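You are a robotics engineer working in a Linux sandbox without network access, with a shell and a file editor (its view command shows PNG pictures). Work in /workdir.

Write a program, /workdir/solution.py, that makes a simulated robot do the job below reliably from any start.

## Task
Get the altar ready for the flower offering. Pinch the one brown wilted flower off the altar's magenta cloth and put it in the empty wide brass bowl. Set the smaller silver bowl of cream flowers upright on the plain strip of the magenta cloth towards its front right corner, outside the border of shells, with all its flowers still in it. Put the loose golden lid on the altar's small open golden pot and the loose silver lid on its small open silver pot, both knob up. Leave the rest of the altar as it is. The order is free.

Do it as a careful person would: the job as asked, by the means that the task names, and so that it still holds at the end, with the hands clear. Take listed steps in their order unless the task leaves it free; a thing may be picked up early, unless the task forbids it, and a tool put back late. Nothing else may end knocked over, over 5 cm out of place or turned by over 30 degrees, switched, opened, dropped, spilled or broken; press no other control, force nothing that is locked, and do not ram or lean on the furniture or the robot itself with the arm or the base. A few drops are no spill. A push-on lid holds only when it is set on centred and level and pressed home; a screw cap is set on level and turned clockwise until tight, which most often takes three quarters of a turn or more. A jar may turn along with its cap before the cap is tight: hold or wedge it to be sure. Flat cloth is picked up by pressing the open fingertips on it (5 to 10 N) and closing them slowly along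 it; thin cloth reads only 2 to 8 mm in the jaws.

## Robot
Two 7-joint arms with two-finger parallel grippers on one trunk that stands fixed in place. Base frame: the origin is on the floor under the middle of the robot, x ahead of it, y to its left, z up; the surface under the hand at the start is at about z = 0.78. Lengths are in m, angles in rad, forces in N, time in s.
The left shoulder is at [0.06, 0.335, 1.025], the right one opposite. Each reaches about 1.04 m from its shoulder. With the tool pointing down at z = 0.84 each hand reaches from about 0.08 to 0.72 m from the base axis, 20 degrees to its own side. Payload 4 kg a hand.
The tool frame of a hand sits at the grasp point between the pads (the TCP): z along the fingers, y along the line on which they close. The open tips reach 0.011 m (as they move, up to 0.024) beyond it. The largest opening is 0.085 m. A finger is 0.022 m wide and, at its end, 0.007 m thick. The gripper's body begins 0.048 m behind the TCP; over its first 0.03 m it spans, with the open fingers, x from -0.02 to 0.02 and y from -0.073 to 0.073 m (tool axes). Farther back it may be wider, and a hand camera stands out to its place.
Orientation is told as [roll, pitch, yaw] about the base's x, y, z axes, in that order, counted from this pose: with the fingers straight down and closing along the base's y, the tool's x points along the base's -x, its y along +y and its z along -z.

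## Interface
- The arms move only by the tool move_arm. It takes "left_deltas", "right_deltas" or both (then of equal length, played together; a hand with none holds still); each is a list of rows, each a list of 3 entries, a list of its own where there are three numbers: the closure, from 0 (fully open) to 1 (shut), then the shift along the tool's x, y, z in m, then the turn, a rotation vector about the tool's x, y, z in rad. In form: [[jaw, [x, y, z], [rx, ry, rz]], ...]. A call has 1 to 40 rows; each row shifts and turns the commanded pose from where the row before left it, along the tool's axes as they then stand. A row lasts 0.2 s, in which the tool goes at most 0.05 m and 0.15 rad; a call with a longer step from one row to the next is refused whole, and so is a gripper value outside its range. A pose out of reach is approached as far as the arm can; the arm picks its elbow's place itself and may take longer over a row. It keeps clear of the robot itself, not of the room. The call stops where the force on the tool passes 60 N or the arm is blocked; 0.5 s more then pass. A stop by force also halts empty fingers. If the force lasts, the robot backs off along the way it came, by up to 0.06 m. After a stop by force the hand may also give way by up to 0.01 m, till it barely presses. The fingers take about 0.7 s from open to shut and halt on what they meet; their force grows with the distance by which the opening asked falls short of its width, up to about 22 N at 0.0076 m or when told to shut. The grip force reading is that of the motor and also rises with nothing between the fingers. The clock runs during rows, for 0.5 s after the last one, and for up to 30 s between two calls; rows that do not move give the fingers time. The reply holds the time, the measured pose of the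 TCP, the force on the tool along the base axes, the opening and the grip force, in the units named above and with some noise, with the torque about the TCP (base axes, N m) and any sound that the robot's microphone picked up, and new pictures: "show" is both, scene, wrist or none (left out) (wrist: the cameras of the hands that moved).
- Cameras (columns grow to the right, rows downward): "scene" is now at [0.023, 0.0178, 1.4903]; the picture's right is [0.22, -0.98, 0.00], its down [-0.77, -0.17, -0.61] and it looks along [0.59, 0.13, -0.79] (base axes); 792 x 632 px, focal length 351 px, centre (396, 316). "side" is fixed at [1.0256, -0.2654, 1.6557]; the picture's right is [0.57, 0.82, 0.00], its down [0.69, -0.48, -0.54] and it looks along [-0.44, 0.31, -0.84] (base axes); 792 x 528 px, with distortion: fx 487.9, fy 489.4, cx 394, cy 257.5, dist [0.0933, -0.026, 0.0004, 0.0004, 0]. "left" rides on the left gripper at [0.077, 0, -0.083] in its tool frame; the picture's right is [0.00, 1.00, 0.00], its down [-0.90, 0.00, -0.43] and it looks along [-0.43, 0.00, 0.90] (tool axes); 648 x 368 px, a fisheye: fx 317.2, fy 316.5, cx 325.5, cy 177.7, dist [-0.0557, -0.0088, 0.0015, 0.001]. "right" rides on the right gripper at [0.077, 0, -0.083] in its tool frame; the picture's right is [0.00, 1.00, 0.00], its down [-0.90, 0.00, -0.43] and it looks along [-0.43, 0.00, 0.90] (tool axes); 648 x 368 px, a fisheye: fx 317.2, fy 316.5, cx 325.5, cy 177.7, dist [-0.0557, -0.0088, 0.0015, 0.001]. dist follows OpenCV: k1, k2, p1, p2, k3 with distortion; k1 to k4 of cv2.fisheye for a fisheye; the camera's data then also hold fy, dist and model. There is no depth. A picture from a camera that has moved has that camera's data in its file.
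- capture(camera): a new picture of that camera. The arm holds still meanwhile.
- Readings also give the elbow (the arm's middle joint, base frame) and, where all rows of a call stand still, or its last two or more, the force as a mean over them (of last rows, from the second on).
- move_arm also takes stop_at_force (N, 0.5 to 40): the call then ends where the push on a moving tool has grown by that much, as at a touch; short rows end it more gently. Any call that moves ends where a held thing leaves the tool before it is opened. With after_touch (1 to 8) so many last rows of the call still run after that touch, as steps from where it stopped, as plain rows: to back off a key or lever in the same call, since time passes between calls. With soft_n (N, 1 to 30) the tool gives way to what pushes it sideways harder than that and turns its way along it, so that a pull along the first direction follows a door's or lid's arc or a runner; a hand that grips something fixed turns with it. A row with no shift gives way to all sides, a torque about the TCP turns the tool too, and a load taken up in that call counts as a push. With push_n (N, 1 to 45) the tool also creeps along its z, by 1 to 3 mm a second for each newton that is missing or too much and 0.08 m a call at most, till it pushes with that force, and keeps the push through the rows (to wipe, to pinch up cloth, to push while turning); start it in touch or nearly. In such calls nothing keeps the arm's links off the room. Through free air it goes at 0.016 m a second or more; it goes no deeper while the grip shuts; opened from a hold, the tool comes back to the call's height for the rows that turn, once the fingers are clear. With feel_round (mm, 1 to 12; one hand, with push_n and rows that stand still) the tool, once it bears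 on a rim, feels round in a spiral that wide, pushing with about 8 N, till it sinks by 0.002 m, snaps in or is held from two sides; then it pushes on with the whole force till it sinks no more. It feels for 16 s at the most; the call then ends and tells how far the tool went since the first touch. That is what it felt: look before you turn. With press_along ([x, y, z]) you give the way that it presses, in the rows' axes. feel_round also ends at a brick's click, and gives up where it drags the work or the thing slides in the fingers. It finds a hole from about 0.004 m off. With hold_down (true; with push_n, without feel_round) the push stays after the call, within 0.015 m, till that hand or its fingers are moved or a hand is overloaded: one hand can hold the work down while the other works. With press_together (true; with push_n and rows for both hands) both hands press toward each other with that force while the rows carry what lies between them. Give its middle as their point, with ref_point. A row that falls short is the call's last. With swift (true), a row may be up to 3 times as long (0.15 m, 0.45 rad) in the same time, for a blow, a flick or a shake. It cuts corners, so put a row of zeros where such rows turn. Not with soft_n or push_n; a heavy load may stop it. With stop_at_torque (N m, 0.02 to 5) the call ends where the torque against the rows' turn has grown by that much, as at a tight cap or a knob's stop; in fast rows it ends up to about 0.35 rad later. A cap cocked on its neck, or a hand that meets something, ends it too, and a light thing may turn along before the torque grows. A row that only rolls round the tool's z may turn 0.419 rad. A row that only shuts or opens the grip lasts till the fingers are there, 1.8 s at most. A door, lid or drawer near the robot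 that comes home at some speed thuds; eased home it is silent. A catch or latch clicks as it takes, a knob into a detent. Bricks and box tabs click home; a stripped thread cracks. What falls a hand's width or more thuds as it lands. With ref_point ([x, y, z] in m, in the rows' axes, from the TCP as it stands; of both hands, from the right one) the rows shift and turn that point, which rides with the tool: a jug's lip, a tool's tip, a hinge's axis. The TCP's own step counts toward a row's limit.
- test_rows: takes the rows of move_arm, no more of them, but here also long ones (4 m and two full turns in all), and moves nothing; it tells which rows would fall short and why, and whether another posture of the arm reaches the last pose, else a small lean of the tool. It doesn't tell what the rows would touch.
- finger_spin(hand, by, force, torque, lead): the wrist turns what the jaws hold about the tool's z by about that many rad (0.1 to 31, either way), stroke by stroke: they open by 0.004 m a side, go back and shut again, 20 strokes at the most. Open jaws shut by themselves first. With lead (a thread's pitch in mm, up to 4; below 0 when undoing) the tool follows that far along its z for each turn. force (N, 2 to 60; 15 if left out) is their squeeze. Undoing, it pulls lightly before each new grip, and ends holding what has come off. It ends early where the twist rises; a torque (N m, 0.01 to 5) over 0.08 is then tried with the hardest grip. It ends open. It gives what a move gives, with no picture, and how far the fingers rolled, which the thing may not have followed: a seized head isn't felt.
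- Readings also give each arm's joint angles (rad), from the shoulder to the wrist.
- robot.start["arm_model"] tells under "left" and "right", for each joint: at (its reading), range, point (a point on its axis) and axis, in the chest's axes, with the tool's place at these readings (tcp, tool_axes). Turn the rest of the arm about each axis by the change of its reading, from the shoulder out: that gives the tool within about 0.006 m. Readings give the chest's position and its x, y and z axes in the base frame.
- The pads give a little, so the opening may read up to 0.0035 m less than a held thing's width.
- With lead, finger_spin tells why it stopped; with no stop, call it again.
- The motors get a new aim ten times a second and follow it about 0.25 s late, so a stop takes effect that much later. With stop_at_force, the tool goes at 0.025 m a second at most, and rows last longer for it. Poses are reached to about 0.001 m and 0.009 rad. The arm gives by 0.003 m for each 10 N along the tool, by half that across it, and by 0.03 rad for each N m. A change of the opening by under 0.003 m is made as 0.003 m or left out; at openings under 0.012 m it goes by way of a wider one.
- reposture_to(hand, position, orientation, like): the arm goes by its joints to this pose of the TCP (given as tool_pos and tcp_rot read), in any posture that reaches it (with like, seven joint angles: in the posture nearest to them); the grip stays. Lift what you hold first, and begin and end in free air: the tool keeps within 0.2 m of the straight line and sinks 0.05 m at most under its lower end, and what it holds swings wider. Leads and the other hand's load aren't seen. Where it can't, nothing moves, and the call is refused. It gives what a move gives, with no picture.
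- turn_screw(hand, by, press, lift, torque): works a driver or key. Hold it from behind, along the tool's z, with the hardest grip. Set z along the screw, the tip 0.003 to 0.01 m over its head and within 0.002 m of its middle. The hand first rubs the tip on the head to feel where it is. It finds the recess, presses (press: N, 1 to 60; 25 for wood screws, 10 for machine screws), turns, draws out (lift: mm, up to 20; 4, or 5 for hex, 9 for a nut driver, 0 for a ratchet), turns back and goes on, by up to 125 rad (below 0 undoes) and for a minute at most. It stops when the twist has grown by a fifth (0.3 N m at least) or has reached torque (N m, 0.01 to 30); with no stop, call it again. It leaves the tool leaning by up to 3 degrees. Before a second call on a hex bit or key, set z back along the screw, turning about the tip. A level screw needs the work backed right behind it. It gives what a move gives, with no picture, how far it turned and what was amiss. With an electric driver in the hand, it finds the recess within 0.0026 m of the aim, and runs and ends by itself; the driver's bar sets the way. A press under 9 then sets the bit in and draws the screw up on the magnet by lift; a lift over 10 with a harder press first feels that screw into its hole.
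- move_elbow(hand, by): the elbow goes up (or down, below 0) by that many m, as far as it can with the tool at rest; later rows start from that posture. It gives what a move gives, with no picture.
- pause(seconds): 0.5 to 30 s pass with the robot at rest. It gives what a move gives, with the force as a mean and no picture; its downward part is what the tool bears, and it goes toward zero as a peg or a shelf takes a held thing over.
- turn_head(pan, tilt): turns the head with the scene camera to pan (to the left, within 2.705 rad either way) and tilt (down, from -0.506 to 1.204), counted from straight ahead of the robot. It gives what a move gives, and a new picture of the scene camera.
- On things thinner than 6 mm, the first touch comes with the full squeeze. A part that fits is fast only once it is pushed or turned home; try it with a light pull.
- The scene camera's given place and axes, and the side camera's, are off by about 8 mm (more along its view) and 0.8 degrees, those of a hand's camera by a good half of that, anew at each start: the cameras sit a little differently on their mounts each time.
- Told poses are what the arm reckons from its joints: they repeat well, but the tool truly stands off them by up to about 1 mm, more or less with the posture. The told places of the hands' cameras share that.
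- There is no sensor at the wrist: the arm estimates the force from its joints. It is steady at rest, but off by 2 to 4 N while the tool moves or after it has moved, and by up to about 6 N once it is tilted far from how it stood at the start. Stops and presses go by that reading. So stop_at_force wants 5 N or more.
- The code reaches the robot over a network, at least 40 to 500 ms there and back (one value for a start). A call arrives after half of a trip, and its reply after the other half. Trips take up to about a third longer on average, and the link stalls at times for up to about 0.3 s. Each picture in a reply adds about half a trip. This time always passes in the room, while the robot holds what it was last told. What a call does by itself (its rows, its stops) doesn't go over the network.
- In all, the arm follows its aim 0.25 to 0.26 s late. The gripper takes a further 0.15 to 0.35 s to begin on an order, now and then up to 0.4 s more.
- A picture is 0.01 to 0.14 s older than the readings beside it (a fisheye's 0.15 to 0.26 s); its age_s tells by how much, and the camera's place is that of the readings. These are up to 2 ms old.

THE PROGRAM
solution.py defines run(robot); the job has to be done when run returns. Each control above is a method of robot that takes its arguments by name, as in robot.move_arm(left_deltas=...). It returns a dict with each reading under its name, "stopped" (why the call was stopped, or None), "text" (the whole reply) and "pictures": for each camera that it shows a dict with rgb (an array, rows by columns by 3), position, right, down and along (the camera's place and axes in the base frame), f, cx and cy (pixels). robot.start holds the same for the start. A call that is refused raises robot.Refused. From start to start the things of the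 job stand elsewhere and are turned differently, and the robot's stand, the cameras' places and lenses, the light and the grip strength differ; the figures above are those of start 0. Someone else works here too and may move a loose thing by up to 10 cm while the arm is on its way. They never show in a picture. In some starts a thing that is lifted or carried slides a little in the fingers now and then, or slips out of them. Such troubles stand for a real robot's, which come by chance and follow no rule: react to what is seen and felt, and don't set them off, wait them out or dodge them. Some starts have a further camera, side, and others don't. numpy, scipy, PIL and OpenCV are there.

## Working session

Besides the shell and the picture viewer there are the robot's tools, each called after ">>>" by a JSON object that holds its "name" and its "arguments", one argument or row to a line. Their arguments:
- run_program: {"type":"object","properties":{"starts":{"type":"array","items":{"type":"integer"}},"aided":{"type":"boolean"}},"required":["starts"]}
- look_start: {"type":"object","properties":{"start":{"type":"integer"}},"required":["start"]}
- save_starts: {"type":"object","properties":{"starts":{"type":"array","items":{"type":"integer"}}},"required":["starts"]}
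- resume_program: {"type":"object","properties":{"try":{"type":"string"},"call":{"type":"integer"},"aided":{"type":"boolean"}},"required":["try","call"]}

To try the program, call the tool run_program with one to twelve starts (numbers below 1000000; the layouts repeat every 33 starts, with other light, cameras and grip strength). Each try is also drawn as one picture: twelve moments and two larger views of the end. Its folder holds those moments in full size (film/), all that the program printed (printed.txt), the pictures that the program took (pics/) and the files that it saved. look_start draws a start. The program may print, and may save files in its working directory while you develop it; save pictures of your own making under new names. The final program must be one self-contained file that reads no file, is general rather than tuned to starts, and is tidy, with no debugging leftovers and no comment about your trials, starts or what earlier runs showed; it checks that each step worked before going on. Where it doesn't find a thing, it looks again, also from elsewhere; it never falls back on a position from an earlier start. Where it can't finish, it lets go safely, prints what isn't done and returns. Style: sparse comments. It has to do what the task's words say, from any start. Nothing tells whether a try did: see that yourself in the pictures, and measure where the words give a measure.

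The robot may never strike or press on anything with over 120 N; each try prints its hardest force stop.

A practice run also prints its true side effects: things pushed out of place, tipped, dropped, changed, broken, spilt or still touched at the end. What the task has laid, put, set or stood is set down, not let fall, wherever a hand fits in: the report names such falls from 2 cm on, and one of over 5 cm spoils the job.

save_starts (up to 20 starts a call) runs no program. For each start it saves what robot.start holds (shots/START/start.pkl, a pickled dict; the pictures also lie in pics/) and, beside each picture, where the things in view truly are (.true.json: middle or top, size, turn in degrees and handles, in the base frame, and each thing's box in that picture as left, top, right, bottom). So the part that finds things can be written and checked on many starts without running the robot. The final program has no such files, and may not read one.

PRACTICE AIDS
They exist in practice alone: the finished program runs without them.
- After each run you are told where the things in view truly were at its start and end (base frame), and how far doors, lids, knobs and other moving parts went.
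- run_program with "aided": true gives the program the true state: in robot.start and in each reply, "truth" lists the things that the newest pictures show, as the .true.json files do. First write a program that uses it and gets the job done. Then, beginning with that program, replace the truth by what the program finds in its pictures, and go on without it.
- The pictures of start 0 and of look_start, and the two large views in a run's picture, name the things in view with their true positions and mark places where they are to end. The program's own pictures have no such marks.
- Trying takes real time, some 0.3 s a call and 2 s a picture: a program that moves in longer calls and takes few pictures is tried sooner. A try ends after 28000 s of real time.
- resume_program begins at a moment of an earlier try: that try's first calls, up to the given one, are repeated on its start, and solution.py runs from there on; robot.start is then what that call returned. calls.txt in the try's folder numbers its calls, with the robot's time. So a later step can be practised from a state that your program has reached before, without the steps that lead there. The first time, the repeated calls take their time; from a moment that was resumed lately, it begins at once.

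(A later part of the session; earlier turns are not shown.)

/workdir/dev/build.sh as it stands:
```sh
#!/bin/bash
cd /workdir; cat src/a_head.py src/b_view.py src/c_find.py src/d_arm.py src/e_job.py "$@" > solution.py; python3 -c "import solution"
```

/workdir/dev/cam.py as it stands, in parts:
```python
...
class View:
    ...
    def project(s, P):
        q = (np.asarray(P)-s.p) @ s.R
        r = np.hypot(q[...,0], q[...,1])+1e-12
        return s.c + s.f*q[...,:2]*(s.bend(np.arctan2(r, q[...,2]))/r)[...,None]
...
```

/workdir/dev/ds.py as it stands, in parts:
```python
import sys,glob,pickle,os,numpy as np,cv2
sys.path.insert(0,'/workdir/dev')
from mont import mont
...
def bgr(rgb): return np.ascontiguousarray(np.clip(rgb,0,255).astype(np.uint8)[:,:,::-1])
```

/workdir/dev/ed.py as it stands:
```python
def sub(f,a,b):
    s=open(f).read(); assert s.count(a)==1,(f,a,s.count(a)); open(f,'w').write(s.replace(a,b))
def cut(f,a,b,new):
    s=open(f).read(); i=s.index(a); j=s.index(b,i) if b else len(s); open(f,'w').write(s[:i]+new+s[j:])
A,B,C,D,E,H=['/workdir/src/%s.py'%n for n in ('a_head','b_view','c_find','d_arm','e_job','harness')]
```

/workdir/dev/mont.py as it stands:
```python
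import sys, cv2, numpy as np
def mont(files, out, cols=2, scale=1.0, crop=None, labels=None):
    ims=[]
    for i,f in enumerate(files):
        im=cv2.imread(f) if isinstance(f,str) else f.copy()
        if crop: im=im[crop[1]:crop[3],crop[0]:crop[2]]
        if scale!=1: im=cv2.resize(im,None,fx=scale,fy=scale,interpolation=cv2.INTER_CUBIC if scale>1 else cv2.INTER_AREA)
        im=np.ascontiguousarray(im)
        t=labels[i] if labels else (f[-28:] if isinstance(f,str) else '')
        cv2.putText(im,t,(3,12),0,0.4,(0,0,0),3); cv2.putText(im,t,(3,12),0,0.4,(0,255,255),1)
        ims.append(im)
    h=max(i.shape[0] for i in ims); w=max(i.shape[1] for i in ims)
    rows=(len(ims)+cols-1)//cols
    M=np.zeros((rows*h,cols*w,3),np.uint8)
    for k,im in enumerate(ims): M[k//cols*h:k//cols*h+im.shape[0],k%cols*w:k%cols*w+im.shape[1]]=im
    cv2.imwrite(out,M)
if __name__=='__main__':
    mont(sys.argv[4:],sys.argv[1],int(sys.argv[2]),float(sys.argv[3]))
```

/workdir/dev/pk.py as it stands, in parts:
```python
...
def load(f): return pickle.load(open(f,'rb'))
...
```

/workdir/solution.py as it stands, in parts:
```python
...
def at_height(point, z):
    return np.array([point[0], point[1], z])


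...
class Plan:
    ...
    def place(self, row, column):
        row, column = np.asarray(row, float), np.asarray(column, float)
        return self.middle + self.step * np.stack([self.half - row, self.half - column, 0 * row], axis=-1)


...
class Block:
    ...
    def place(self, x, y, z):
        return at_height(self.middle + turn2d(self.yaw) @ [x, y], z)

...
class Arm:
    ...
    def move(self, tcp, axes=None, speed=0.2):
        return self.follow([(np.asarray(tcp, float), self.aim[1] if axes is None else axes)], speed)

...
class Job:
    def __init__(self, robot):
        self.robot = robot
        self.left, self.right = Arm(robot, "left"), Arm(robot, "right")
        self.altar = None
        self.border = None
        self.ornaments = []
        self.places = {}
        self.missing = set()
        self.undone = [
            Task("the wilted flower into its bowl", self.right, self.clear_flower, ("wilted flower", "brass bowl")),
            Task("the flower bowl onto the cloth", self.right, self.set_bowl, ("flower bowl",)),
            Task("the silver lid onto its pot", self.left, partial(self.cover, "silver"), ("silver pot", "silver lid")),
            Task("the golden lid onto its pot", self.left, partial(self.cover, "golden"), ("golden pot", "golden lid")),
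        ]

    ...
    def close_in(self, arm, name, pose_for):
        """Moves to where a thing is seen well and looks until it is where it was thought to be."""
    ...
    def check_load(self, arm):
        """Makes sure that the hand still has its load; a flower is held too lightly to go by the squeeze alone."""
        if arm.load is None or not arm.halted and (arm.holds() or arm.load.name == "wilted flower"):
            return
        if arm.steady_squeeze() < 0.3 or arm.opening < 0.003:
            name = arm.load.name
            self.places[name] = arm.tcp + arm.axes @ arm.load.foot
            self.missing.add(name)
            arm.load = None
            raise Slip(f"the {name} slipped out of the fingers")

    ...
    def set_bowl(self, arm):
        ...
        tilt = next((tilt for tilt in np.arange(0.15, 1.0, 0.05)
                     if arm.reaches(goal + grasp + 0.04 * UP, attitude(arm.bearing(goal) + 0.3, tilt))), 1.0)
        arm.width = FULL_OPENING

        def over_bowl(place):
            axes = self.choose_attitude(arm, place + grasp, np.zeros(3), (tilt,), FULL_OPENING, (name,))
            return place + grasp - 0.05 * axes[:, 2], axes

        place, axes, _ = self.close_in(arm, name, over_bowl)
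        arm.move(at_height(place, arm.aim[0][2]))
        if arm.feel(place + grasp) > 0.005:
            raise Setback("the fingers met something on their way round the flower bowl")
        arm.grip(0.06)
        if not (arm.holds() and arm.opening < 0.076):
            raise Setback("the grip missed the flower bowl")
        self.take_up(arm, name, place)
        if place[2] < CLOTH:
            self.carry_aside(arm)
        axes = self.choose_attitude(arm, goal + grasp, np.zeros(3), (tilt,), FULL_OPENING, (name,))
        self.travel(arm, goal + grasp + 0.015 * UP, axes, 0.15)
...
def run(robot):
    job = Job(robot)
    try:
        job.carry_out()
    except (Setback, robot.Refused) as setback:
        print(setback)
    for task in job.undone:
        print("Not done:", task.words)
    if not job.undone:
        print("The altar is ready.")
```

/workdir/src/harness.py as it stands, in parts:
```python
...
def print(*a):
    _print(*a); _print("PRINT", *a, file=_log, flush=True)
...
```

View /tmp/a.png

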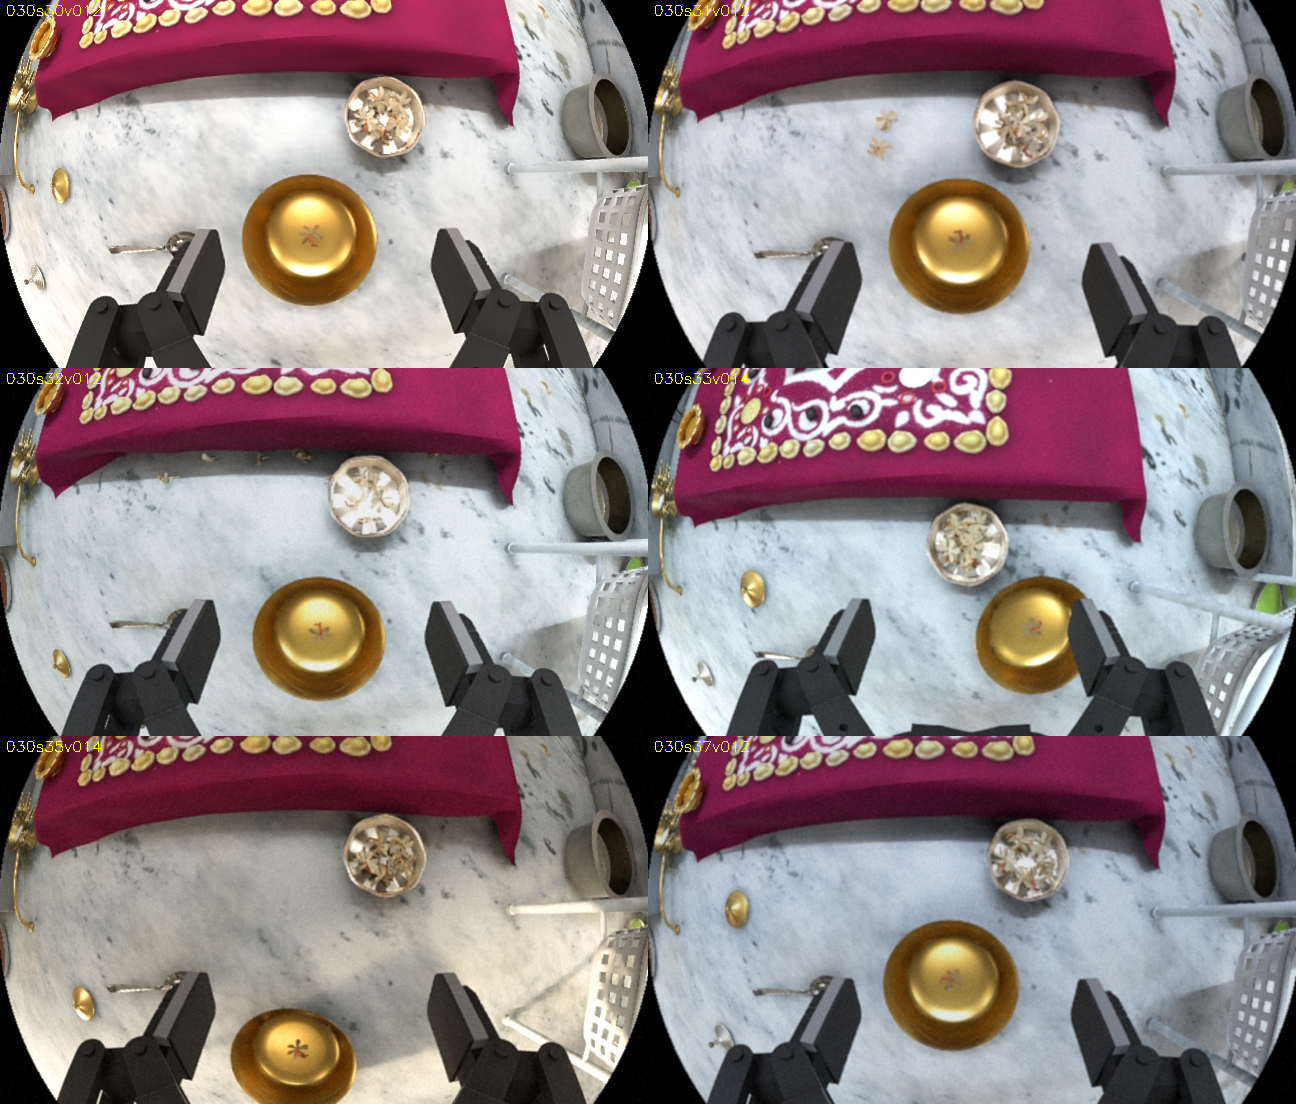

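```bash
cd /workdir && cat > /tmp/e.py <<'E'
import sys; sys.path.insert(0,'/workdir/dev')
from ed import *
sub(E,'''        self.missing = set()
''','''        self.missing = set()
        self.lost_at = {}
        self.bowl_fell = False
''')
sub(E,'''            self.places[name] = arm.tcp + arm.axes @ arm.load.foot
            self.missing.add(name)
''','''            self.places[name] = self.lost_at[name] = arm.tcp + arm.axes @ arm.load.foot
            self.missing.add(name)
''')
sub(E,'''        place, axes, _ = self.close_in(arm, name, over_bowl)
        arm.move(at_height(place, arm.aim[0][2]))
''','''        place, axes, _ = self.close_in(arm, name, over_bowl)
        self.bowl_fell |= self.lost_at.get(name, place)[2] > place[2] + 0.04
        arm.move(at_height(place, arm.aim[0][2]))
''')
sub(E,'''    if not job.undone:
''','''    if job.bowl_fell:
        print("Not made sure: the flower bowl fell far enough to lose flowers")
    elif not job.undone:
''')
E
python3 /tmp/e.py; dev/build.sh; cp solution.py dev/sol_031.py; diff dev/sol_026.py solution.py; awk 'length>120' solution.py
```

```text
329a330,343
> def outline_middle(view, name, foot):
>     """The foot under the middle of a bright thing's outline, which need not be quite round or level."""
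>     radii = SHAPES[name].radius + np.arange(-0.005, 0.007, 0.0002)
>     rgb, _ = unroll(view, foot, radii, SHAPES[name].rim)
>     slopes = ndimage.gaussian_filter1d(np.log(rgb[..., 1] + 20), 3, order=1, mode="nearest")
>     edge = 1000 * (radii[np.argmin(slopes, axis=1)] - SHAPES[name].radius)
>     angles = np.linspace(0, 2 * np.pi, len(edge), endpoint=False)
>     waves = np.column_stack([wave(order * angles) for order in (1, 2, 0) for wave in (np.cos, np.sin)])[:, :5]
>     fit = np.zeros(5)
>     for loss in ("soft_l1", "cauchy"):
>         fit = least_squares(lambda terms: np.append(waves @ terms - edge, terms[2:4]), fit, loss=loss, f_scale=0.3).x
>     return foot + at_height(fit / 1000, 0.0)
> 
> 
616a631,632
>         self.lost_at = {}
>         self.bowl_fell = False
879c895
<             self.places[name] = arm.tcp + arm.axes @ arm.load.foot
---
>             self.places[name] = self.lost_at[name] = arm.tcp + arm.axes @ arm.load.foot
982a999
>         self.bowl_fell |= self.lost_at.get(name, place)[2] > place[2] + 0.04
1056,1057c1073,1075
<             foot = self.places[lid] = sighting[1]
<             knob = find_knob(view, foot) if lid == "silver lid" else foot
---
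>             knob = foot = self.places[lid] = sighting[1]
>             if lid == "silver lid":
>                 knob, foot = find_knob(view, foot), outline_middle(view, lid, foot)
1060c1078
<             elif apart(knob, foot) > 0.0014:
---
>             elif apart(knob, foot) > 0.0013:
1130c1148,1150
<     if not job.undone:
---
>     if job.bowl_fell:
>         print("Not made sure: the flower bowl fell far enough to lose flowers")
>     elif not job.undone:
```

>>> {"name": "run_program", "arguments": {
  "starts": [214,213,222,198,199,200,201,202,203,204,205]
}}

```text
start 214: the program ran to its end; ended at 284 s after 175 calls; force stops 0; side effects: none; picture: runs/031_start214/film.png
truly, at the start (base frame, m): wilted jasmine flower middle [0.77, -0.241, 0.857], turned -90.0 degrees; brass offering bowl middle [0.565, -0.135, 0.802], turned -90.0 degrees; small flower bowl middle [0.67, -0.051, 0.797], turned -90.0 degrees; magenta cloth top [0.815, -0.262, 0.855], turned -92.0 degrees; golden turmeric pot lid middle [0.637, 0.027, 0.792], turned -115.0 degrees; golden turmeric pot middle [0.783, 0.167, 0.868], turned -36.0 degrees; silver kumkum pot lid middle [0.511, 0.244, 0.799], turned 92.0 degrees; silver kumkum pot middle [1.046, 0.16, 0.867], turned -96.0 degrees; white tube rack middle [0.567, -0.425, 0.9], turned -88.0 degrees; shallow white basket middle [0.567, -0.425, 0.953], turned -88.0 degrees; teaspoon middle [0.545, 0.035, 0.787], turned -82.0 degrees; tamarind paste dish middle [0.56, 0.44, 0.787], turned -90.0 degrees; cream jasmine flower middle [0.652, -0.051, 0.808], turned -24.0 degrees; cream jasmine flower middle [0.664, -0.068, 0.808], turned 13.0 degrees; cowrie shell middle [0.746, -0.173, 0.86], turned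 92.0 degrees; cream jasmine flower middle [0.655, -0.059, 0.802], turned -178.0 degrees
truly, at the end (base frame, m): wilted jasmine flower middle [0.564, -0.136, 0.787], turned -147.0 degrees; brass offering bowl middle [0.565, -0.135, 0.802], turned -90.0 degrees; small flower bowl middle [0.816, -0.266, 0.872], turned -49.0 degrees; magenta cloth top [0.815, -0.262, 0.855], turned -92.0 degrees; golden turmeric pot lid middle [0.782, 0.167, 0.89], turned -100.0 degrees; golden turmeric pot middle [0.783, 0.167, 0.868], turned -36.0 degrees; silver kumkum pot lid middle [1.045, 0.161, 0.896], turned 138.0 degrees; silver kumkum pot middle [1.044, 0.161, 0.867], turned -96.0 degrees; white tube rack middle [0.567, -0.425, 0.9], turned -88.0 degrees; shallow white basket middle [0.567, -0.425, 0.953], turned -88.0 degrees; tamarind paste dish middle [0.56, 0.44, 0.787], turned -90.0 degrees; long cotton wick middle [0.586, 0.562, 0.84], turned -150.0 degrees; brass oil lamp middle [0.6, 0.57, 0.815], turned -150.0 degrees
The altar is ready.

start 213: the program ran to its end; ended at 271 s after 165 calls; force stops 0; side effects: none; picture: runs/031_start213/film.png
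truly, at the start (base frame, m): wilted jasmine flower middle [0.731, -0.253, 0.857], turned 85.0 degrees; brass offering bowl middle [0.515, -0.135, 0.802], turned -90.0 degrees; small flower bowl middle [0.62, -0.051, 0.797], turned -90.0 degrees; magenta cloth top [0.765, -0.262, 0.855], turned -92.0 degrees; golden turmeric pot lid middle [0.398, -0.054, 0.792], turned 64.0 degrees; golden turmeric pot middle [0.73, 0.166, 0.868], turned -123.0 degrees; silver kumkum pot lid middle [0.423, 0.349, 0.799], turned -73.0 degrees; silver kumkum pot middle [1.003, 0.142, 0.867], turned 79.0 degrees; white tube rack middle [0.517, -0.425, 0.9], turned -88.0 degrees; shallow white basket middle [0.517, -0.425, 0.953], turned -88.0 degrees; soap paste dish middle [0.51, -0.628, 0.787], turned -90.0 degrees; steel water jug middle [0.55, -0.73, 0.843], turned -90.0 degrees; teaspoon middle [0.495, 0.035, 0.787], turned -82.0 degrees; cowrie shell middle [0.708, 0.091, 0.86], turned 92.0 degrees; cowrie shell middle [0.706, 0.068, 0.859], turned 93.0 degrees; cowrie shell middle [0.707, 0.038, 0.86], turned -97.0 degrees
truly, at the end (base frame, m): wilted jasmine flower middle [0.515, -0.135, 0.787], turned 102.0 degrees; brass offering bowl middle [0.515, -0.135, 0.802], turned -90.0 degrees; small flower bowl middle [0.762, -0.264, 0.872], turned -71.0 degrees; magenta cloth top [0.765, -0.262, 0.855], turned -92.0 degrees; golden turmeric pot lid middle [0.728, 0.166, 0.89], turned 53.0 degrees; golden turmeric pot middle [0.727, 0.166, 0.868], turned -123.0 degrees; silver kumkum pot lid middle [1.004, 0.141, 0.896], turned -35.0 degrees; silver kumkum pot middle [1.004, 0.142, 0.867], turned 79.0 degrees; white tube rack middle [0.517, -0.425, 0.9], turned -88.0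 degrees; shallow white basket middle [0.517, -0.425, 0.953], turned -88.0 degrees; long cotton wick middle [0.536, 0.562, 0.84], turned -150.0 degrees; tamarind paste dish middle [0.51, 0.44, 0.787], turned -90.0 degrees; brass oil lamp middle [0.55, 0.57, 0.815], turned -150.0 degrees; soap paste dish middle [0.51, -0.628, 0.787], turned -90.0 degrees; steel water pot middle [0.636, -0.482, 0.813], turned -90.0 degrees
truly, parts that move: top left drawer unit drawer slides from 0 (shut) to 470 (open) mm: 0 at the start, 0 to 0 on the way, 0 at the end
the golden lid slipped out of the fingers
The altar is ready.

start 222: the program ran to its end; ended at 259 s after 165 calls; force stops 0; side effects: none; picture: runs/031_start222/film.png
truly, at the start (base frame, m): wilted jasmine flower middle [0.778, -0.249, 0.857], turned -133.0 degrees; brass offering bowl middle [0.565, -0.135, 0.802], turned -90.0 degrees; small flower bowl middle [0.67, -0.051, 0.797], turned -90.0 degrees; magenta cloth top [0.815, -0.262, 0.855], turned -92.0 degrees; golden turmeric pot lid middle [0.534, 0.218, 0.792], turned 32.0 degrees; golden turmeric pot middle [0.792, 0.146, 0.868], turned -92.0 degrees; silver kumkum pot lid middle [0.362, 0.105, 0.799], turned -83.0 degrees; silver kumkum pot middle [0.913, 0.152, 0.867], turned -160.0 degrees; white tube rack middle [0.567, -0.425, 0.9], turned -88.0 degrees; shallow white basket middle [0.567, -0.425, 0.953], turned -88.0 degrees; teaspoon middle [0.545, 0.035, 0.787], turned -82.0 degrees; cowrie shell middle [0.758, 0.091, 0.86], turned 92.0 degrees; cowrie shell middle [0.756, 0.068, 0.859], turned 93.0 degrees; cream jasmine flower middle [0.665, -0.034, 0.808], turned 176.0 degrees; cream jasmine flower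 middle [0.652, -0.051, 0.808], turned -24.0 degrees; cream jasmine flower middle [0.663, -0.036, 0.802], turned 26.0 degrees
truly, at the end (base frame, m): wilted jasmine flower middle [0.564, -0.136, 0.787], turned -90.0 degrees; brass offering bowl middle [0.565, -0.135, 0.802], turned -90.0 degrees; small flower bowl middle [0.815, -0.264, 0.872], turned -69.0 degrees; magenta cloth top [0.815, -0.262, 0.855], turned -92.0 degrees; golden turmeric pot lid middle [0.791, 0.148, 0.89], turned 31.0 degrees; golden turmeric pot middle [0.792, 0.147, 0.868], turned -92.0 degrees; silver kumkum pot lid middle [0.913, 0.151, 0.896], turned -19.0 degrees; silver kumkum pot middle [0.913, 0.151, 0.867], turned -160.0 degrees; white tube rack middle [0.567, -0.425, 0.9], turned -88.0 degrees; shallow white basket middle [0.567, -0.425, 0.953], turned -88.0 degrees; tamarind paste dish middle [0.56, 0.44, 0.787], turned -90.0 degrees; long cotton wick middle [0.586, 0.562, 0.84], turned -150.0 degrees; brass oil lamp middle [0.6, 0.57, 0.815], turned -150.0 degrees
The altar is ready.

start 198: the program ran to its end; ended at 255 s after 162 calls; force stops 0; side effects: none; picture: runs/031_start198/film.png
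truly, at the start (base frame, m): wilted jasmine flower middle [0.72, -0.241, 0.857], turned -90.0 degrees; brass offering bowl middle [0.515, -0.135, 0.802], turned -90.0 degrees; small flower bowl middle [0.62, -0.051, 0.797], turned -90.0 degrees; magenta cloth top [0.765, -0.263, 0.855], turned -92.0 degrees; golden turmeric pot lid middle [0.571, 0.09, 0.792], turned -160.0 degrees; golden turmeric pot middle [0.76, 0.149, 0.868], turned -90.0 degrees; silver kumkum pot lid middle [0.423, 0.247, 0.799], turned 128.0 degrees; silver kumkum pot middle [0.861, 0.171, 0.867], turned -124.0 degrees; white tube rack middle [0.517, -0.425, 0.9], turned -88.0 degrees; shallow white basket middle [0.517, -0.425, 0.953], turned -88.0 degrees; teaspoon middle [0.495, 0.035, 0.787], turned -82.0 degrees; cowrie shell middle [0.708, 0.09, 0.86], turned 92.0 degrees; cowrie shell middle [0.706, 0.068, 0.859], turned 93.0 degrees; cowrie shell middle [0.707, 0.038, 0.86], turned -97.0 degrees; cowrie shell middle [0.728, 0.096, 0.859], turned 1.0 degrees; oiled cotton wick middle [0.682, 0.26, 0.824], turned -70.0 degrees
truly, at the end (base frame, m): wilted jasmine flower middle [0.515, -0.136, 0.787], turned -5.0 degrees; brass offering bowl middle [0.515, -0.135, 0.802], turned -90.0 degrees; small flower bowl middle [0.762, -0.264, 0.872], turned -72.0 degrees; magenta cloth top [0.765, -0.263, 0.855], turned -92.0 degrees; golden turmeric pot lid middle [0.759, 0.149, 0.89], turned -150.0 degrees; golden turmeric pot middle [0.76, 0.148, 0.868], turned -90.0 degrees; silver kumkum pot lid middle [0.862, 0.171, 0.896], turned -173.0 degrees; silver kumkum pot middle [0.861, 0.171, 0.867], turned -126.0 degrees; white tube rack middle [0.517, -0.425, 0.9], turned -88.0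 degrees; shallow white basket middle [0.517, -0.425, 0.953], turned -88.0 degrees; long cotton wick middle [0.537, 0.562, 0.84], turned -150.0 degrees; tamarind paste dish middle [0.51, 0.44, 0.787], turned -90.0 degrees; brass oil lamp middle [0.55, 0.57, 0.815], turned -150.0 degrees; soap paste dish middle [0.51, -0.628, 0.787], turned -90.0 degrees; steel water pot middle [0.635, -0.482, 0.813], turned -90.0 degrees
The altar is ready.

start 199: the program ran to its end; ended at 257 s after 148 calls; force stops 0; side effects: none; picture: runs/031_start199/film.png
truly, at the start (base frame, m): wilted jasmine flower middle [0.72, -0.241, 0.857], turned -90.0 degrees; brass offering bowl middle [0.515, -0.135, 0.802], turned -90.0 degrees; small flower bowl middle [0.62, -0.051, 0.797], turned -90.0 degrees; magenta cloth top [0.765, -0.263, 0.855], turned -92.0 degrees; golden turmeric pot lid middle [0.347, 0.077, 0.792], turned -101.0 degrees; golden turmeric pot middle [0.742, 0.17, 0.868], turned 68.0 degrees; silver kumkum pot lid middle [0.482, 0.331, 0.799], turned 7.0 degrees; silver kumkum pot middle [0.848, 0.146, 0.867], turned -90.0 degrees; white tube rack middle [0.517, -0.425, 0.9], turned -88.0 degrees; shallow white basket middle [0.517, -0.425, 0.953], turned -88.0 degrees; cowrie shell middle [0.696, -0.173, 0.86], turned 92.0 degrees; cowrie shell middle [0.698, -0.148, 0.859], turned 87.0 degrees; cream jasmine flower middle [0.614, -0.069, 0.808], turned 13.0 degrees; cowrie shell middle [0.706, -0.193, 0.86], turned -1.0 degrees; cream jasmine flower middle [0.602, -0.051, 0.808], turned -24.0 degrees; cream jasmine flower middle [0.604, -0.059, 0.802], turned -178.0 degrees
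truly, at the end (base frame, m): wilted jasmine flower middle [0.514, -0.136, 0.787], turned -4.0 degrees; brass offering bowl middle [0.515, -0.135, 0.802], turned -90.0 degrees; small flower bowl middle [0.765, -0.265, 0.872], turned -71.0 degrees; magenta cloth top [0.765, -0.263, 0.855], turned -92.0 degrees; golden turmeric pot lid middle [0.741, 0.17, 0.889], turned -77.0 degrees; golden turmeric pot middle [0.742, 0.17, 0.868], turned 68.0 degrees; silver kumkum pot lid middle [0.849, 0.146, 0.896], turned -4.0 degrees; silver kumkum pot middle [0.848, 0.146, 0.867], turned -90.0 degrees; white tube rack middle [0.517, -0.425, 0.9], turned -88.0 degrees; shallow white basket middle [0.517, -0.425, 0.953], turned -88.0 degrees; long cotton wick middle [0.537, 0.562, 0.84], turned -150.0 degrees; tamarind paste dish middle [0.51, 0.44, 0.787], turned -90.0 degrees; brass oil lamp middle [0.55, 0.57, 0.815], turned -150.0 degrees; soap paste dish middle [0.51, -0.628, 0.787], turned -90.0 degrees; steel water pot middle [0.635, -0.482, 0.813], turned -90.0 degrees
The altar is ready.

start 200: the program ran to its end; ended at 292 s after 142 calls; force stops 0; side effects: none; picture: runs/031_start200/film.png
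truly, at the start (base frame, m): wilted jasmine flower middle [0.739, -0.287, 0.857], turned 114.0 degrees; brass offering bowl middle [0.515, -0.185, 0.802], turned -90.0 degrees; small flower bowl middle [0.62, -0.101, 0.797], turned -90.0 degrees; magenta cloth top [0.765, -0.313, 0.855], turned -92.0 degrees; golden turmeric pot lid middle [0.459, 0.106, 0.792], turned -158.0 degrees; golden turmeric pot middle [0.749, 0.114, 0.868], turned -93.0 degrees; silver kumkum pot lid middle [0.415, -0.022, 0.799], turned 65.0 degrees; silver kumkum pot middle [0.848, 0.096, 0.867], turned -90.0 degrees; white tube rack middle [0.517, -0.475, 0.9], turned -88.0 degrees; shallow white basket middle [0.517, -0.475, 0.953], turned -88.0 degrees; cowrie shell middle [0.696, -0.223, 0.86], turned 92.0 degrees; cowrie shell middle [0.705, -0.243, 0.86], turned -1.0 degrees; cowrie shell middle [0.698, -0.198, 0.859], turned 87.0 degrees; cowrie shell middle [0.699, -0.172, 0.86], turned -93.0 degrees; cowrie shell middle [0.731, -0.243, 0.859], turned 177.0 degrees; cowrie shell middle [0.702, -0.147, 0.86], turned 86.0 degrees
truly, at the end (base frame, m): wilted jasmine flower middle [0.515, -0.186, 0.787], turned -151.0 degrees; brass offering bowl middle [0.515, -0.185, 0.802], turned -90.0 degrees; small flower bowl middle [0.763, -0.313, 0.872], turned -72.0 degrees; magenta cloth top [0.765, -0.313, 0.855], turned -92.0 degrees; golden turmeric pot lid middle [0.748, 0.114, 0.89], turned -145.0 degrees; golden turmeric pot middle [0.749, 0.114, 0.868], turned -93.0 degrees; silver kumkum pot lid middle [0.848, 0.096, 0.896], turned 96.0 degrees; silver kumkum pot middle [0.849, 0.096, 0.867], turned -89.0 degrees; white tube rack middle [0.517, -0.475, 0.9], turned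 -88.0 degrees; shallow white basket middle [0.517, -0.475, 0.953], turned -88.0 degrees; long cotton wick middle [0.537, 0.512, 0.84], turned -150.0 degrees; tamarind paste dish middle [0.51, 0.39, 0.787], turned -90.0 degrees; brass oil lamp middle [0.55, 0.52, 0.815], turned -150.0 degrees
The altar is ready.

start 201: the program ran to its end; ended at 244 s after 156 calls; force stops 0; side effects: none; picture: runs/031_start201/film.png
truly, at the start (base frame, m): wilted jasmine flower middle [0.704, -0.302, 0.857], turned 154.0 degrees; brass offering bowl middle [0.496, -0.191, 0.802], turned -31.0 degrees; small flower bowl middle [0.62, -0.101, 0.797], turned -90.0 degrees; magenta cloth top [0.765, -0.313, 0.855], turned -92.0 degrees; golden turmeric pot lid middle [0.511, 0.111, 0.792], turned 107.0 degrees; golden turmeric pot middle [0.76, 0.116, 0.868], turned -47.0 degrees; silver kumkum pot lid middle [0.37, 0.162, 0.799], turned 82.0 degrees; silver kumkum pot middle [0.859, 0.117, 0.867], turned 55.0 degrees; white tube rack middle [0.517, -0.475, 0.9], turned -88.0 degrees; shallow white basket middle [0.517, -0.475, 0.953], turned -88.0 degrees; soap paste dish middle [0.51, -0.678, 0.787], turned -90.0 degrees; teaspoon middle [0.495, -0.015, 0.787], turned -82.0 degrees; cowrie shell middle [0.708, 0.04, 0.86], turned 92.0 degrees; cowrie shell middle [0.706, 0.018, 0.859], turned 93.0 degrees; cowrie shell middle [0.707, -0.012, 0.86], turned -97.0 degrees; cowrie shell middle [0.728, 0.046, 0.859], turned 1.0 degrees
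truly, at the end (base frame, m): wilted jasmine flower middle [0.445, -0.149, 0.787], turned 177.0 degrees; brass offering bowl middle [0.445, -0.149, 0.802], turned -31.0 degrees; small flower bowl middle [0.766, -0.316, 0.872], turned -72.0 degrees; magenta cloth top [0.765, -0.313, 0.855], turned -92.0 degrees; golden turmeric pot lid middle [0.759, 0.117, 0.89], turned 117.0 degrees; golden turmeric pot middle [0.76, 0.116, 0.868], turned -46.0 degrees; silver kumkum pot lid middle [0.858, 0.118, 0.896], turned 138.0 degrees; silver kumkum pot middle [0.859, 0.117, 0.867], turned 55.0 degrees; white tube rack middle [0.517, -0.475, 0.9], turned -88.0 degrees; shallow white basket middle [0.517, -0.475, 0.953], turned -88.0 degrees; long cotton wick middle [0.537, 0.512, 0.84], turned -150.0 degrees; tamarind paste dish middle [0.51, 0.39, 0.787], turned -90.0 degrees; brass oil lamp middle [0.55, 0.52, 0.815], turned -150.0 degrees
The altar is ready.

start 202: the program ran to its end; ended at 312 s after 202 calls; force stops 0; side effects: turmeric pot lid was dropped, not set down; picture: runs/031_start202/film.png
truly, at the start (base frame, m): wilted jasmine flower middle [0.702, -0.304, 0.858], turned 53.0 degrees; brass offering bowl middle [0.515, -0.185, 0.802], turned -90.0 degrees; small flower bowl middle [0.62, -0.101, 0.797], turned -90.0 degrees; magenta cloth top [0.765, -0.313, 0.855], turned -92.0 degrees; golden turmeric pot lid middle [0.582, 0.075, 0.792], turned 165.0 degrees; golden turmeric pot middle [0.71, 0.107, 0.868], turned 30.0 degrees; silver kumkum pot lid middle [0.408, 0.135, 0.799], turned -31.0 degrees; silver kumkum pot middle [0.822, 0.12, 0.867], turned 163.0 degrees; white tube rack middle [0.517, -0.475, 0.9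], turned -88.0 degrees; shallow white basket middle [0.517, -0.475, 0.953], turned -88.0 degrees; cream jasmine flower middle [0.602, -0.101, 0.808], turned -24.0 degrees; cream jasmine flower middle [0.614, -0.119, 0.808], turned 13.0 degrees; teaspoon middle [0.495, -0.015, 0.787], turned -82.0 degrees; cream jasmine flower middle [0.604, -0.109, 0.802], turned -178.0 degrees; cream jasmine flower middle [0.615, -0.084, 0.808], turned 176.0 degrees; cream jasmine flower middle [0.605, -0.102, 0.797], turned -56.0 degrees
truly, at the end (base frame, m): wilted jasmine flower middle [0.514, -0.185, 0.787], turned 68.0 degrees; brass offering bowl middle [0.515, -0.185, 0.802], turned -90.0 degrees; small flower bowl middle [0.765, -0.315, 0.872], turned -74.0 degrees; magenta cloth top [0.765, -0.313, 0.855], turned -92.0 degrees; golden turmeric pot lid middle [0.647, 0.063, 0.791], turned -97.0 degrees; golden turmeric pot middle [0.71, 0.107, 0.868], turned 30.0 degrees; silver kumkum pot lid middle [0.822, 0.121, 0.896], turned -16.0 degrees; silver kumkum pot middle [0.822, 0.119, 0.867], turned 164.0 degrees; white tube rack middle [0.517, -0.475, 0.9], turned -88.0 degrees; shallow white basket middle [0.517, -0.475, 0.953], turned -88.0 degrees; long cotton wick middle [0.537, 0.512, 0.84], turned -150.0 degrees; tamarind paste dish middle [0.51, 0.39, 0.787], turned -90.0 degrees; brass oil lamp middle [0.55, 0.52, 0.815], turned -150.0 degrees
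the golden lid slipped out of the fingers
the golden lid is nowhere to be seen
Not done: the golden lid onto its pot

start 203: the program ran to its end; ended at 322 s after 183 calls; force stops 0; side effects: none; picture: runs/031_start203/film.png
truly, at the start (base frame, m): wilted jasmine flower middle [0.77, -0.241, 0.857], turned -90.0 degrees; brass offering bowl middle [0.546, -0.127, 0.802], turned 109.0 degrees; small flower bowl middle [0.67, -0.051, 0.797], turned -90.0 degrees; magenta cloth top [0.815, -0.263, 0.855], turned -92.0 degrees; golden turmeric pot lid middle [0.596, 0.2, 0.792], turned -169.0 degrees; golden turmeric pot middle [0.805, 0.158, 0.868], turned 179.0 degrees; silver kumkum pot lid middle [0.458, 0.336, 0.799], turned -8.0 degrees; silver kumkum pot middle [0.873, 0.153, 0.867], turned 49.0 degrees; white tube rack middle [0.567, -0.425, 0.9], turned -88.0 degrees; shallow white basket middle [0.567, -0.425, 0.953], turned -88.0 degrees; tamarind paste dish middle [0.56, 0.44, 0.787], turned -90.0 degrees; camphor lump middle [0.742, 0.304, 0.816], turned -48.0 degrees; five-wick brass lamp middle [0.7, 0.296, 0.802], turned -90.0 degrees; oiled cotton wick middle [0.763, 0.257, 0.824], turned -54.0 degrees; teaspoon middle [0.545, 0.035, 0.787], turned -82.0 degrees; oiled cotton wick middle [0.786, 0.28, 0.824], turned -24.0 degrees
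truly, at the end (base frame, m): wilted jasmine flower middle [0.544, -0.127, 0.787], turned -15.0 degrees; brass offering bowl middle [0.546, -0.127, 0.802], turned 109.0 degrees; small flower bowl middle [0.815, -0.262, 0.872], turned -66.0 degrees; magenta cloth top [0.815, -0.263, 0.855], turned -92.0 degrees; golden turmeric pot lid middle [0.805, 0.159, 0.89], turned -172.0 degrees; golden turmeric pot middle [0.805, 0.158, 0.868], turned 179.0 degrees; silver kumkum pot lid middle [0.873, 0.154, 0.896], turned -7.0 degrees; silver kumkum pot middle [0.873, 0.153, 0.867], turned 48.0 degrees; white tube rack middle [0.567, -0.425, 0.9], turned -88.0 degrees; shallow white basket middle [0.567, -0.425, 0.953], turned -88.0 degrees; tamarind paste dish middle [0.56, 0.44, 0.787], turned -90.0 degrees; long cotton wick middle [0.587, 0.562, 0.84], turned -150.0 degrees; brass oil lamp middle [0.6, 0.57, 0.815], turned -150.0 degrees
the golden lid slipped out of the fingers
The altar is ready.

start 204: the program ran to its end; ended at 243 s after 155 calls; force stops 0; side effects: none; picture: runs/031_start204/film.png
truly, at the start (base frame, m): wilted jasmine flower middle [0.72, -0.241, 0.857], turned -90.0 degrees; brass offering bowl middle [0.515, -0.135, 0.802], turned -90.0 degrees; small flower bowl middle [0.62, -0.051, 0.797], turned -90.0 degrees; magenta cloth top [0.765, -0.263, 0.855], turned -92.0 degrees; golden turmeric pot lid middle [0.398, 0.159, 0.792], turned -122.0 degrees; golden turmeric pot middle [0.721, 0.169, 0.868], turned -75.0 degrees; silver kumkum pot lid middle [0.405, 0.326, 0.799], turned -98.0 degrees; silver kumkum pot middle [0.831, 0.161, 0.867], turned 5.0 degrees; white tube rack middle [0.517, -0.425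, 0.9], turned -88.0 degrees; shallow white basket middle [0.517, -0.425, 0.953], turned -88.0 degrees; teaspoon middle [0.495, 0.035, 0.787], turned -82.0 degrees; soap paste dish middle [0.51, -0.628, 0.787], turned -90.0 degrees; cowrie shell middle [0.708, 0.09, 0.86], turned 92.0 degrees; cowrie shell middle [0.706, 0.068, 0.859], turned 93.0 degrees; cowrie shell middle [0.707, 0.038, 0.86], turned -97.0 degrees; oiled cotton wick middle [0.682, 0.26, 0.824], turned -70.0 degrees
truly, at the end (base frame, m): wilted jasmine flower middle [0.514, -0.136, 0.787], turned -6.0 degrees; brass offering bowl middle [0.515, -0.135, 0.802], turned -90.0 degrees; small flower bowl middle [0.764, -0.262, 0.872], turned -71.0 degrees; magenta cloth top [0.765, -0.263, 0.855], turned -92.0 degrees; golden turmeric pot lid middle [0.72, 0.169, 0.89], turned -116.0 degrees; golden turmeric pot middle [0.721, 0.168, 0.868], turned -75.0 degrees; silver kumkum pot lid middle [0.83, 0.162, 0.896], turned -71.0 degrees; silver kumkum pot middle [0.831, 0.161, 0.867], turned 4.0 degrees; white tube rack middle [0.517, -0.425, 0.9], turned -88.0 degrees; shallow white basket middle [0.517, -0.425, 0.953], turned -88.0 degrees; long cotton wick middle [0.537, 0.562, 0.84], turned -150.0 degrees; tamarind paste dish middle [0.51, 0.44, 0.787], turned -90.0 degrees; brass oil lamp middle [0.55, 0.57, 0.815], turned -150.0 degrees; soap paste dish middle [0.51, -0.628, 0.787], turned -90.0 degrees; steel water pot middle [0.635, -0.482, 0.813], turned -90.0 degrees
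The altar is ready.

start 205: the program ran to its end; ended at 258 s after 155 calls; force stops 0; side effects: none; picture: runs/031_start205/film.png
truly, at the start (base frame, m): wilted jasmine flower middle [0.702, -0.205, 0.858], turned -58.0 degrees; brass offering bowl middle [0.515, -0.085, 0.802], turned -90.0 degrees; small flower bowl middle [0.62, -0.001, 0.797], turned -90.0 degrees; magenta cloth top [0.765, -0.213, 0.855], turned -92.0 degrees; golden turmeric pot lid middle [0.377, 0.132, 0.792], turned 69.0 degrees; golden turmeric pot middle [0.711, 0.196, 0.868], turned 5.0 degrees; silver kumkum pot lid middle [0.332, 0.334, 0.799], turned 115.0 degrees; silver kumkum pot middle [0.803, 0.211, 0.867], turned -105.0 degrees; white tube rack middle [0.517, -0.375, 0.9], turned -88.0 degrees; shallow white basket middle [0.517, -0.375, 0.953], turned -88.0 degrees; teaspoon middle [0.495, 0.085, 0.787], turned -82.0 degrees; cowrie shell middle [0.708, 0.14, 0.86], turned 92.0 degrees; cowrie shell middle [0.706, 0.118, 0.859], turned 93.0 degrees; oiled cotton wick middle [0.682, 0.31, 0.824], turned -70.0 degrees; steel water jug middle [0.55, -0.68, 0.843], turned -90.0 degrees; soap paste dish middle [0.51, -0.578, 0.787], turned -90.0 degrees
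truly, at the end (base frame, m): wilted jasmine flower middle [0.515, -0.086, 0.787], turned -40.0 degrees; brass offering bowl middle [0.515, -0.085, 0.802], turned -90.0 degrees; small flower bowl middle [0.762, -0.213, 0.872], turned -71.0 degrees; magenta cloth top [0.765, -0.213, 0.855], turned -92.0 degrees; golden turmeric pot lid middle [0.71, 0.195, 0.89], turned 97.0 degrees; golden turmeric pot middle [0.711, 0.196, 0.868], turned 7.0 degrees; silver kumkum pot lid middle [0.803, 0.211, 0.896], turned -171.0 degrees; silver kumkum pot middle [0.803, 0.211, 0.867], turned -105.0 degrees; white tube rack middle [0.517, -0.375, 0.9], turned -88.0 degrees; shallow white basket middle [0.517, -0.375, 0.953], turned -88.0 degrees; tamarind paste dish middle [0.51, 0.49, 0.787], turned -90.0 degrees; long cotton wick middle [0.537, 0.612, 0.84], turned -150.0 degrees; soap paste dish middle [0.51, -0.578, 0.787], turned -90.0 degrees; brass oil lamp middle [0.55, 0.62, 0.815], turned -150.0 degrees; steel water jug middle [0.55, -0.68, 0.843], turned -90.0 degrees; steel water pot middle [0.635, -0.432, 0.813], turned -90.0 degrees
The altar is ready.
```

```bash
cd /workdir && ls runs/031_start202/pics | grep png | tr '\n' ' '; mkdir -p keep && cp -r runs/031_start202/pics keep/202; cat > /tmp/p.py <<'E'
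import sys; sys.path.insert(0,'/workdir/dev')
from ds import *
import json
ims=[]
fs=sorted(glob.glob('keep/202/*left.png'))[-24:]
for f in fs:
    j=json.load(open(f[:-4]+'.json')); j={k:(np.array(x) if isinstance(x,list) else x) for k,x in j.items()}
    j['rgb']=cv2.imread(f)[:,:,::-1]
    v=View(j); p=v.project(np.array([0.647,0.063,0.791])).astype(int)
    im=cv2.copyMakeBorder(bgr(v.rgb),300,300,300,300,cv2.BORDER_CONSTANT); p=np.clip(p,-200,[800,560])+300
    c=cv2.resize(im[p[1]-50:p[1]+50,p[0]-50:p[0]+50],None,fx=2,fy=2,interpolation=cv2.INTER_CUBIC)
    cv2.putText(c,f[-12:-9],(5,15),0,0.5,(0,255,255),1); ims.append(c)
cv2.imwrite('/tmp/a.png',np.vstack([np.hstack(ims[i:i+6]) for i in range(0,24,6)]))
E
python3 /tmp/p.py
```

```text
000_left.png 000_right.png 000_scene.png 000_side.png 005_scene.png 006_scene.png 011_right.png 015_right.png 018_right.png 022_right.png 026_right.png 030_right.png 033_right.png 037_right.png 074_right.png 081_right.png 085_right.png 094_right.png 106_right.png 114_left.png 117_left.png 121_left.png 124_left.png 128_left.png 131_left.png 135_left.png 138_left.png 145_left.png 156_left.png 160_left.png 175_left.png 178_left.png 181_left.png 184_left.png 188_left.png 191_left.png 194_left.png 198_left.png 201_left.png 204_left.png 208_left.png 211_left.png 214_left.png 217_left.png 221_left.png 224_left.png 227_left.png 230_left.png 234_left.png 
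```

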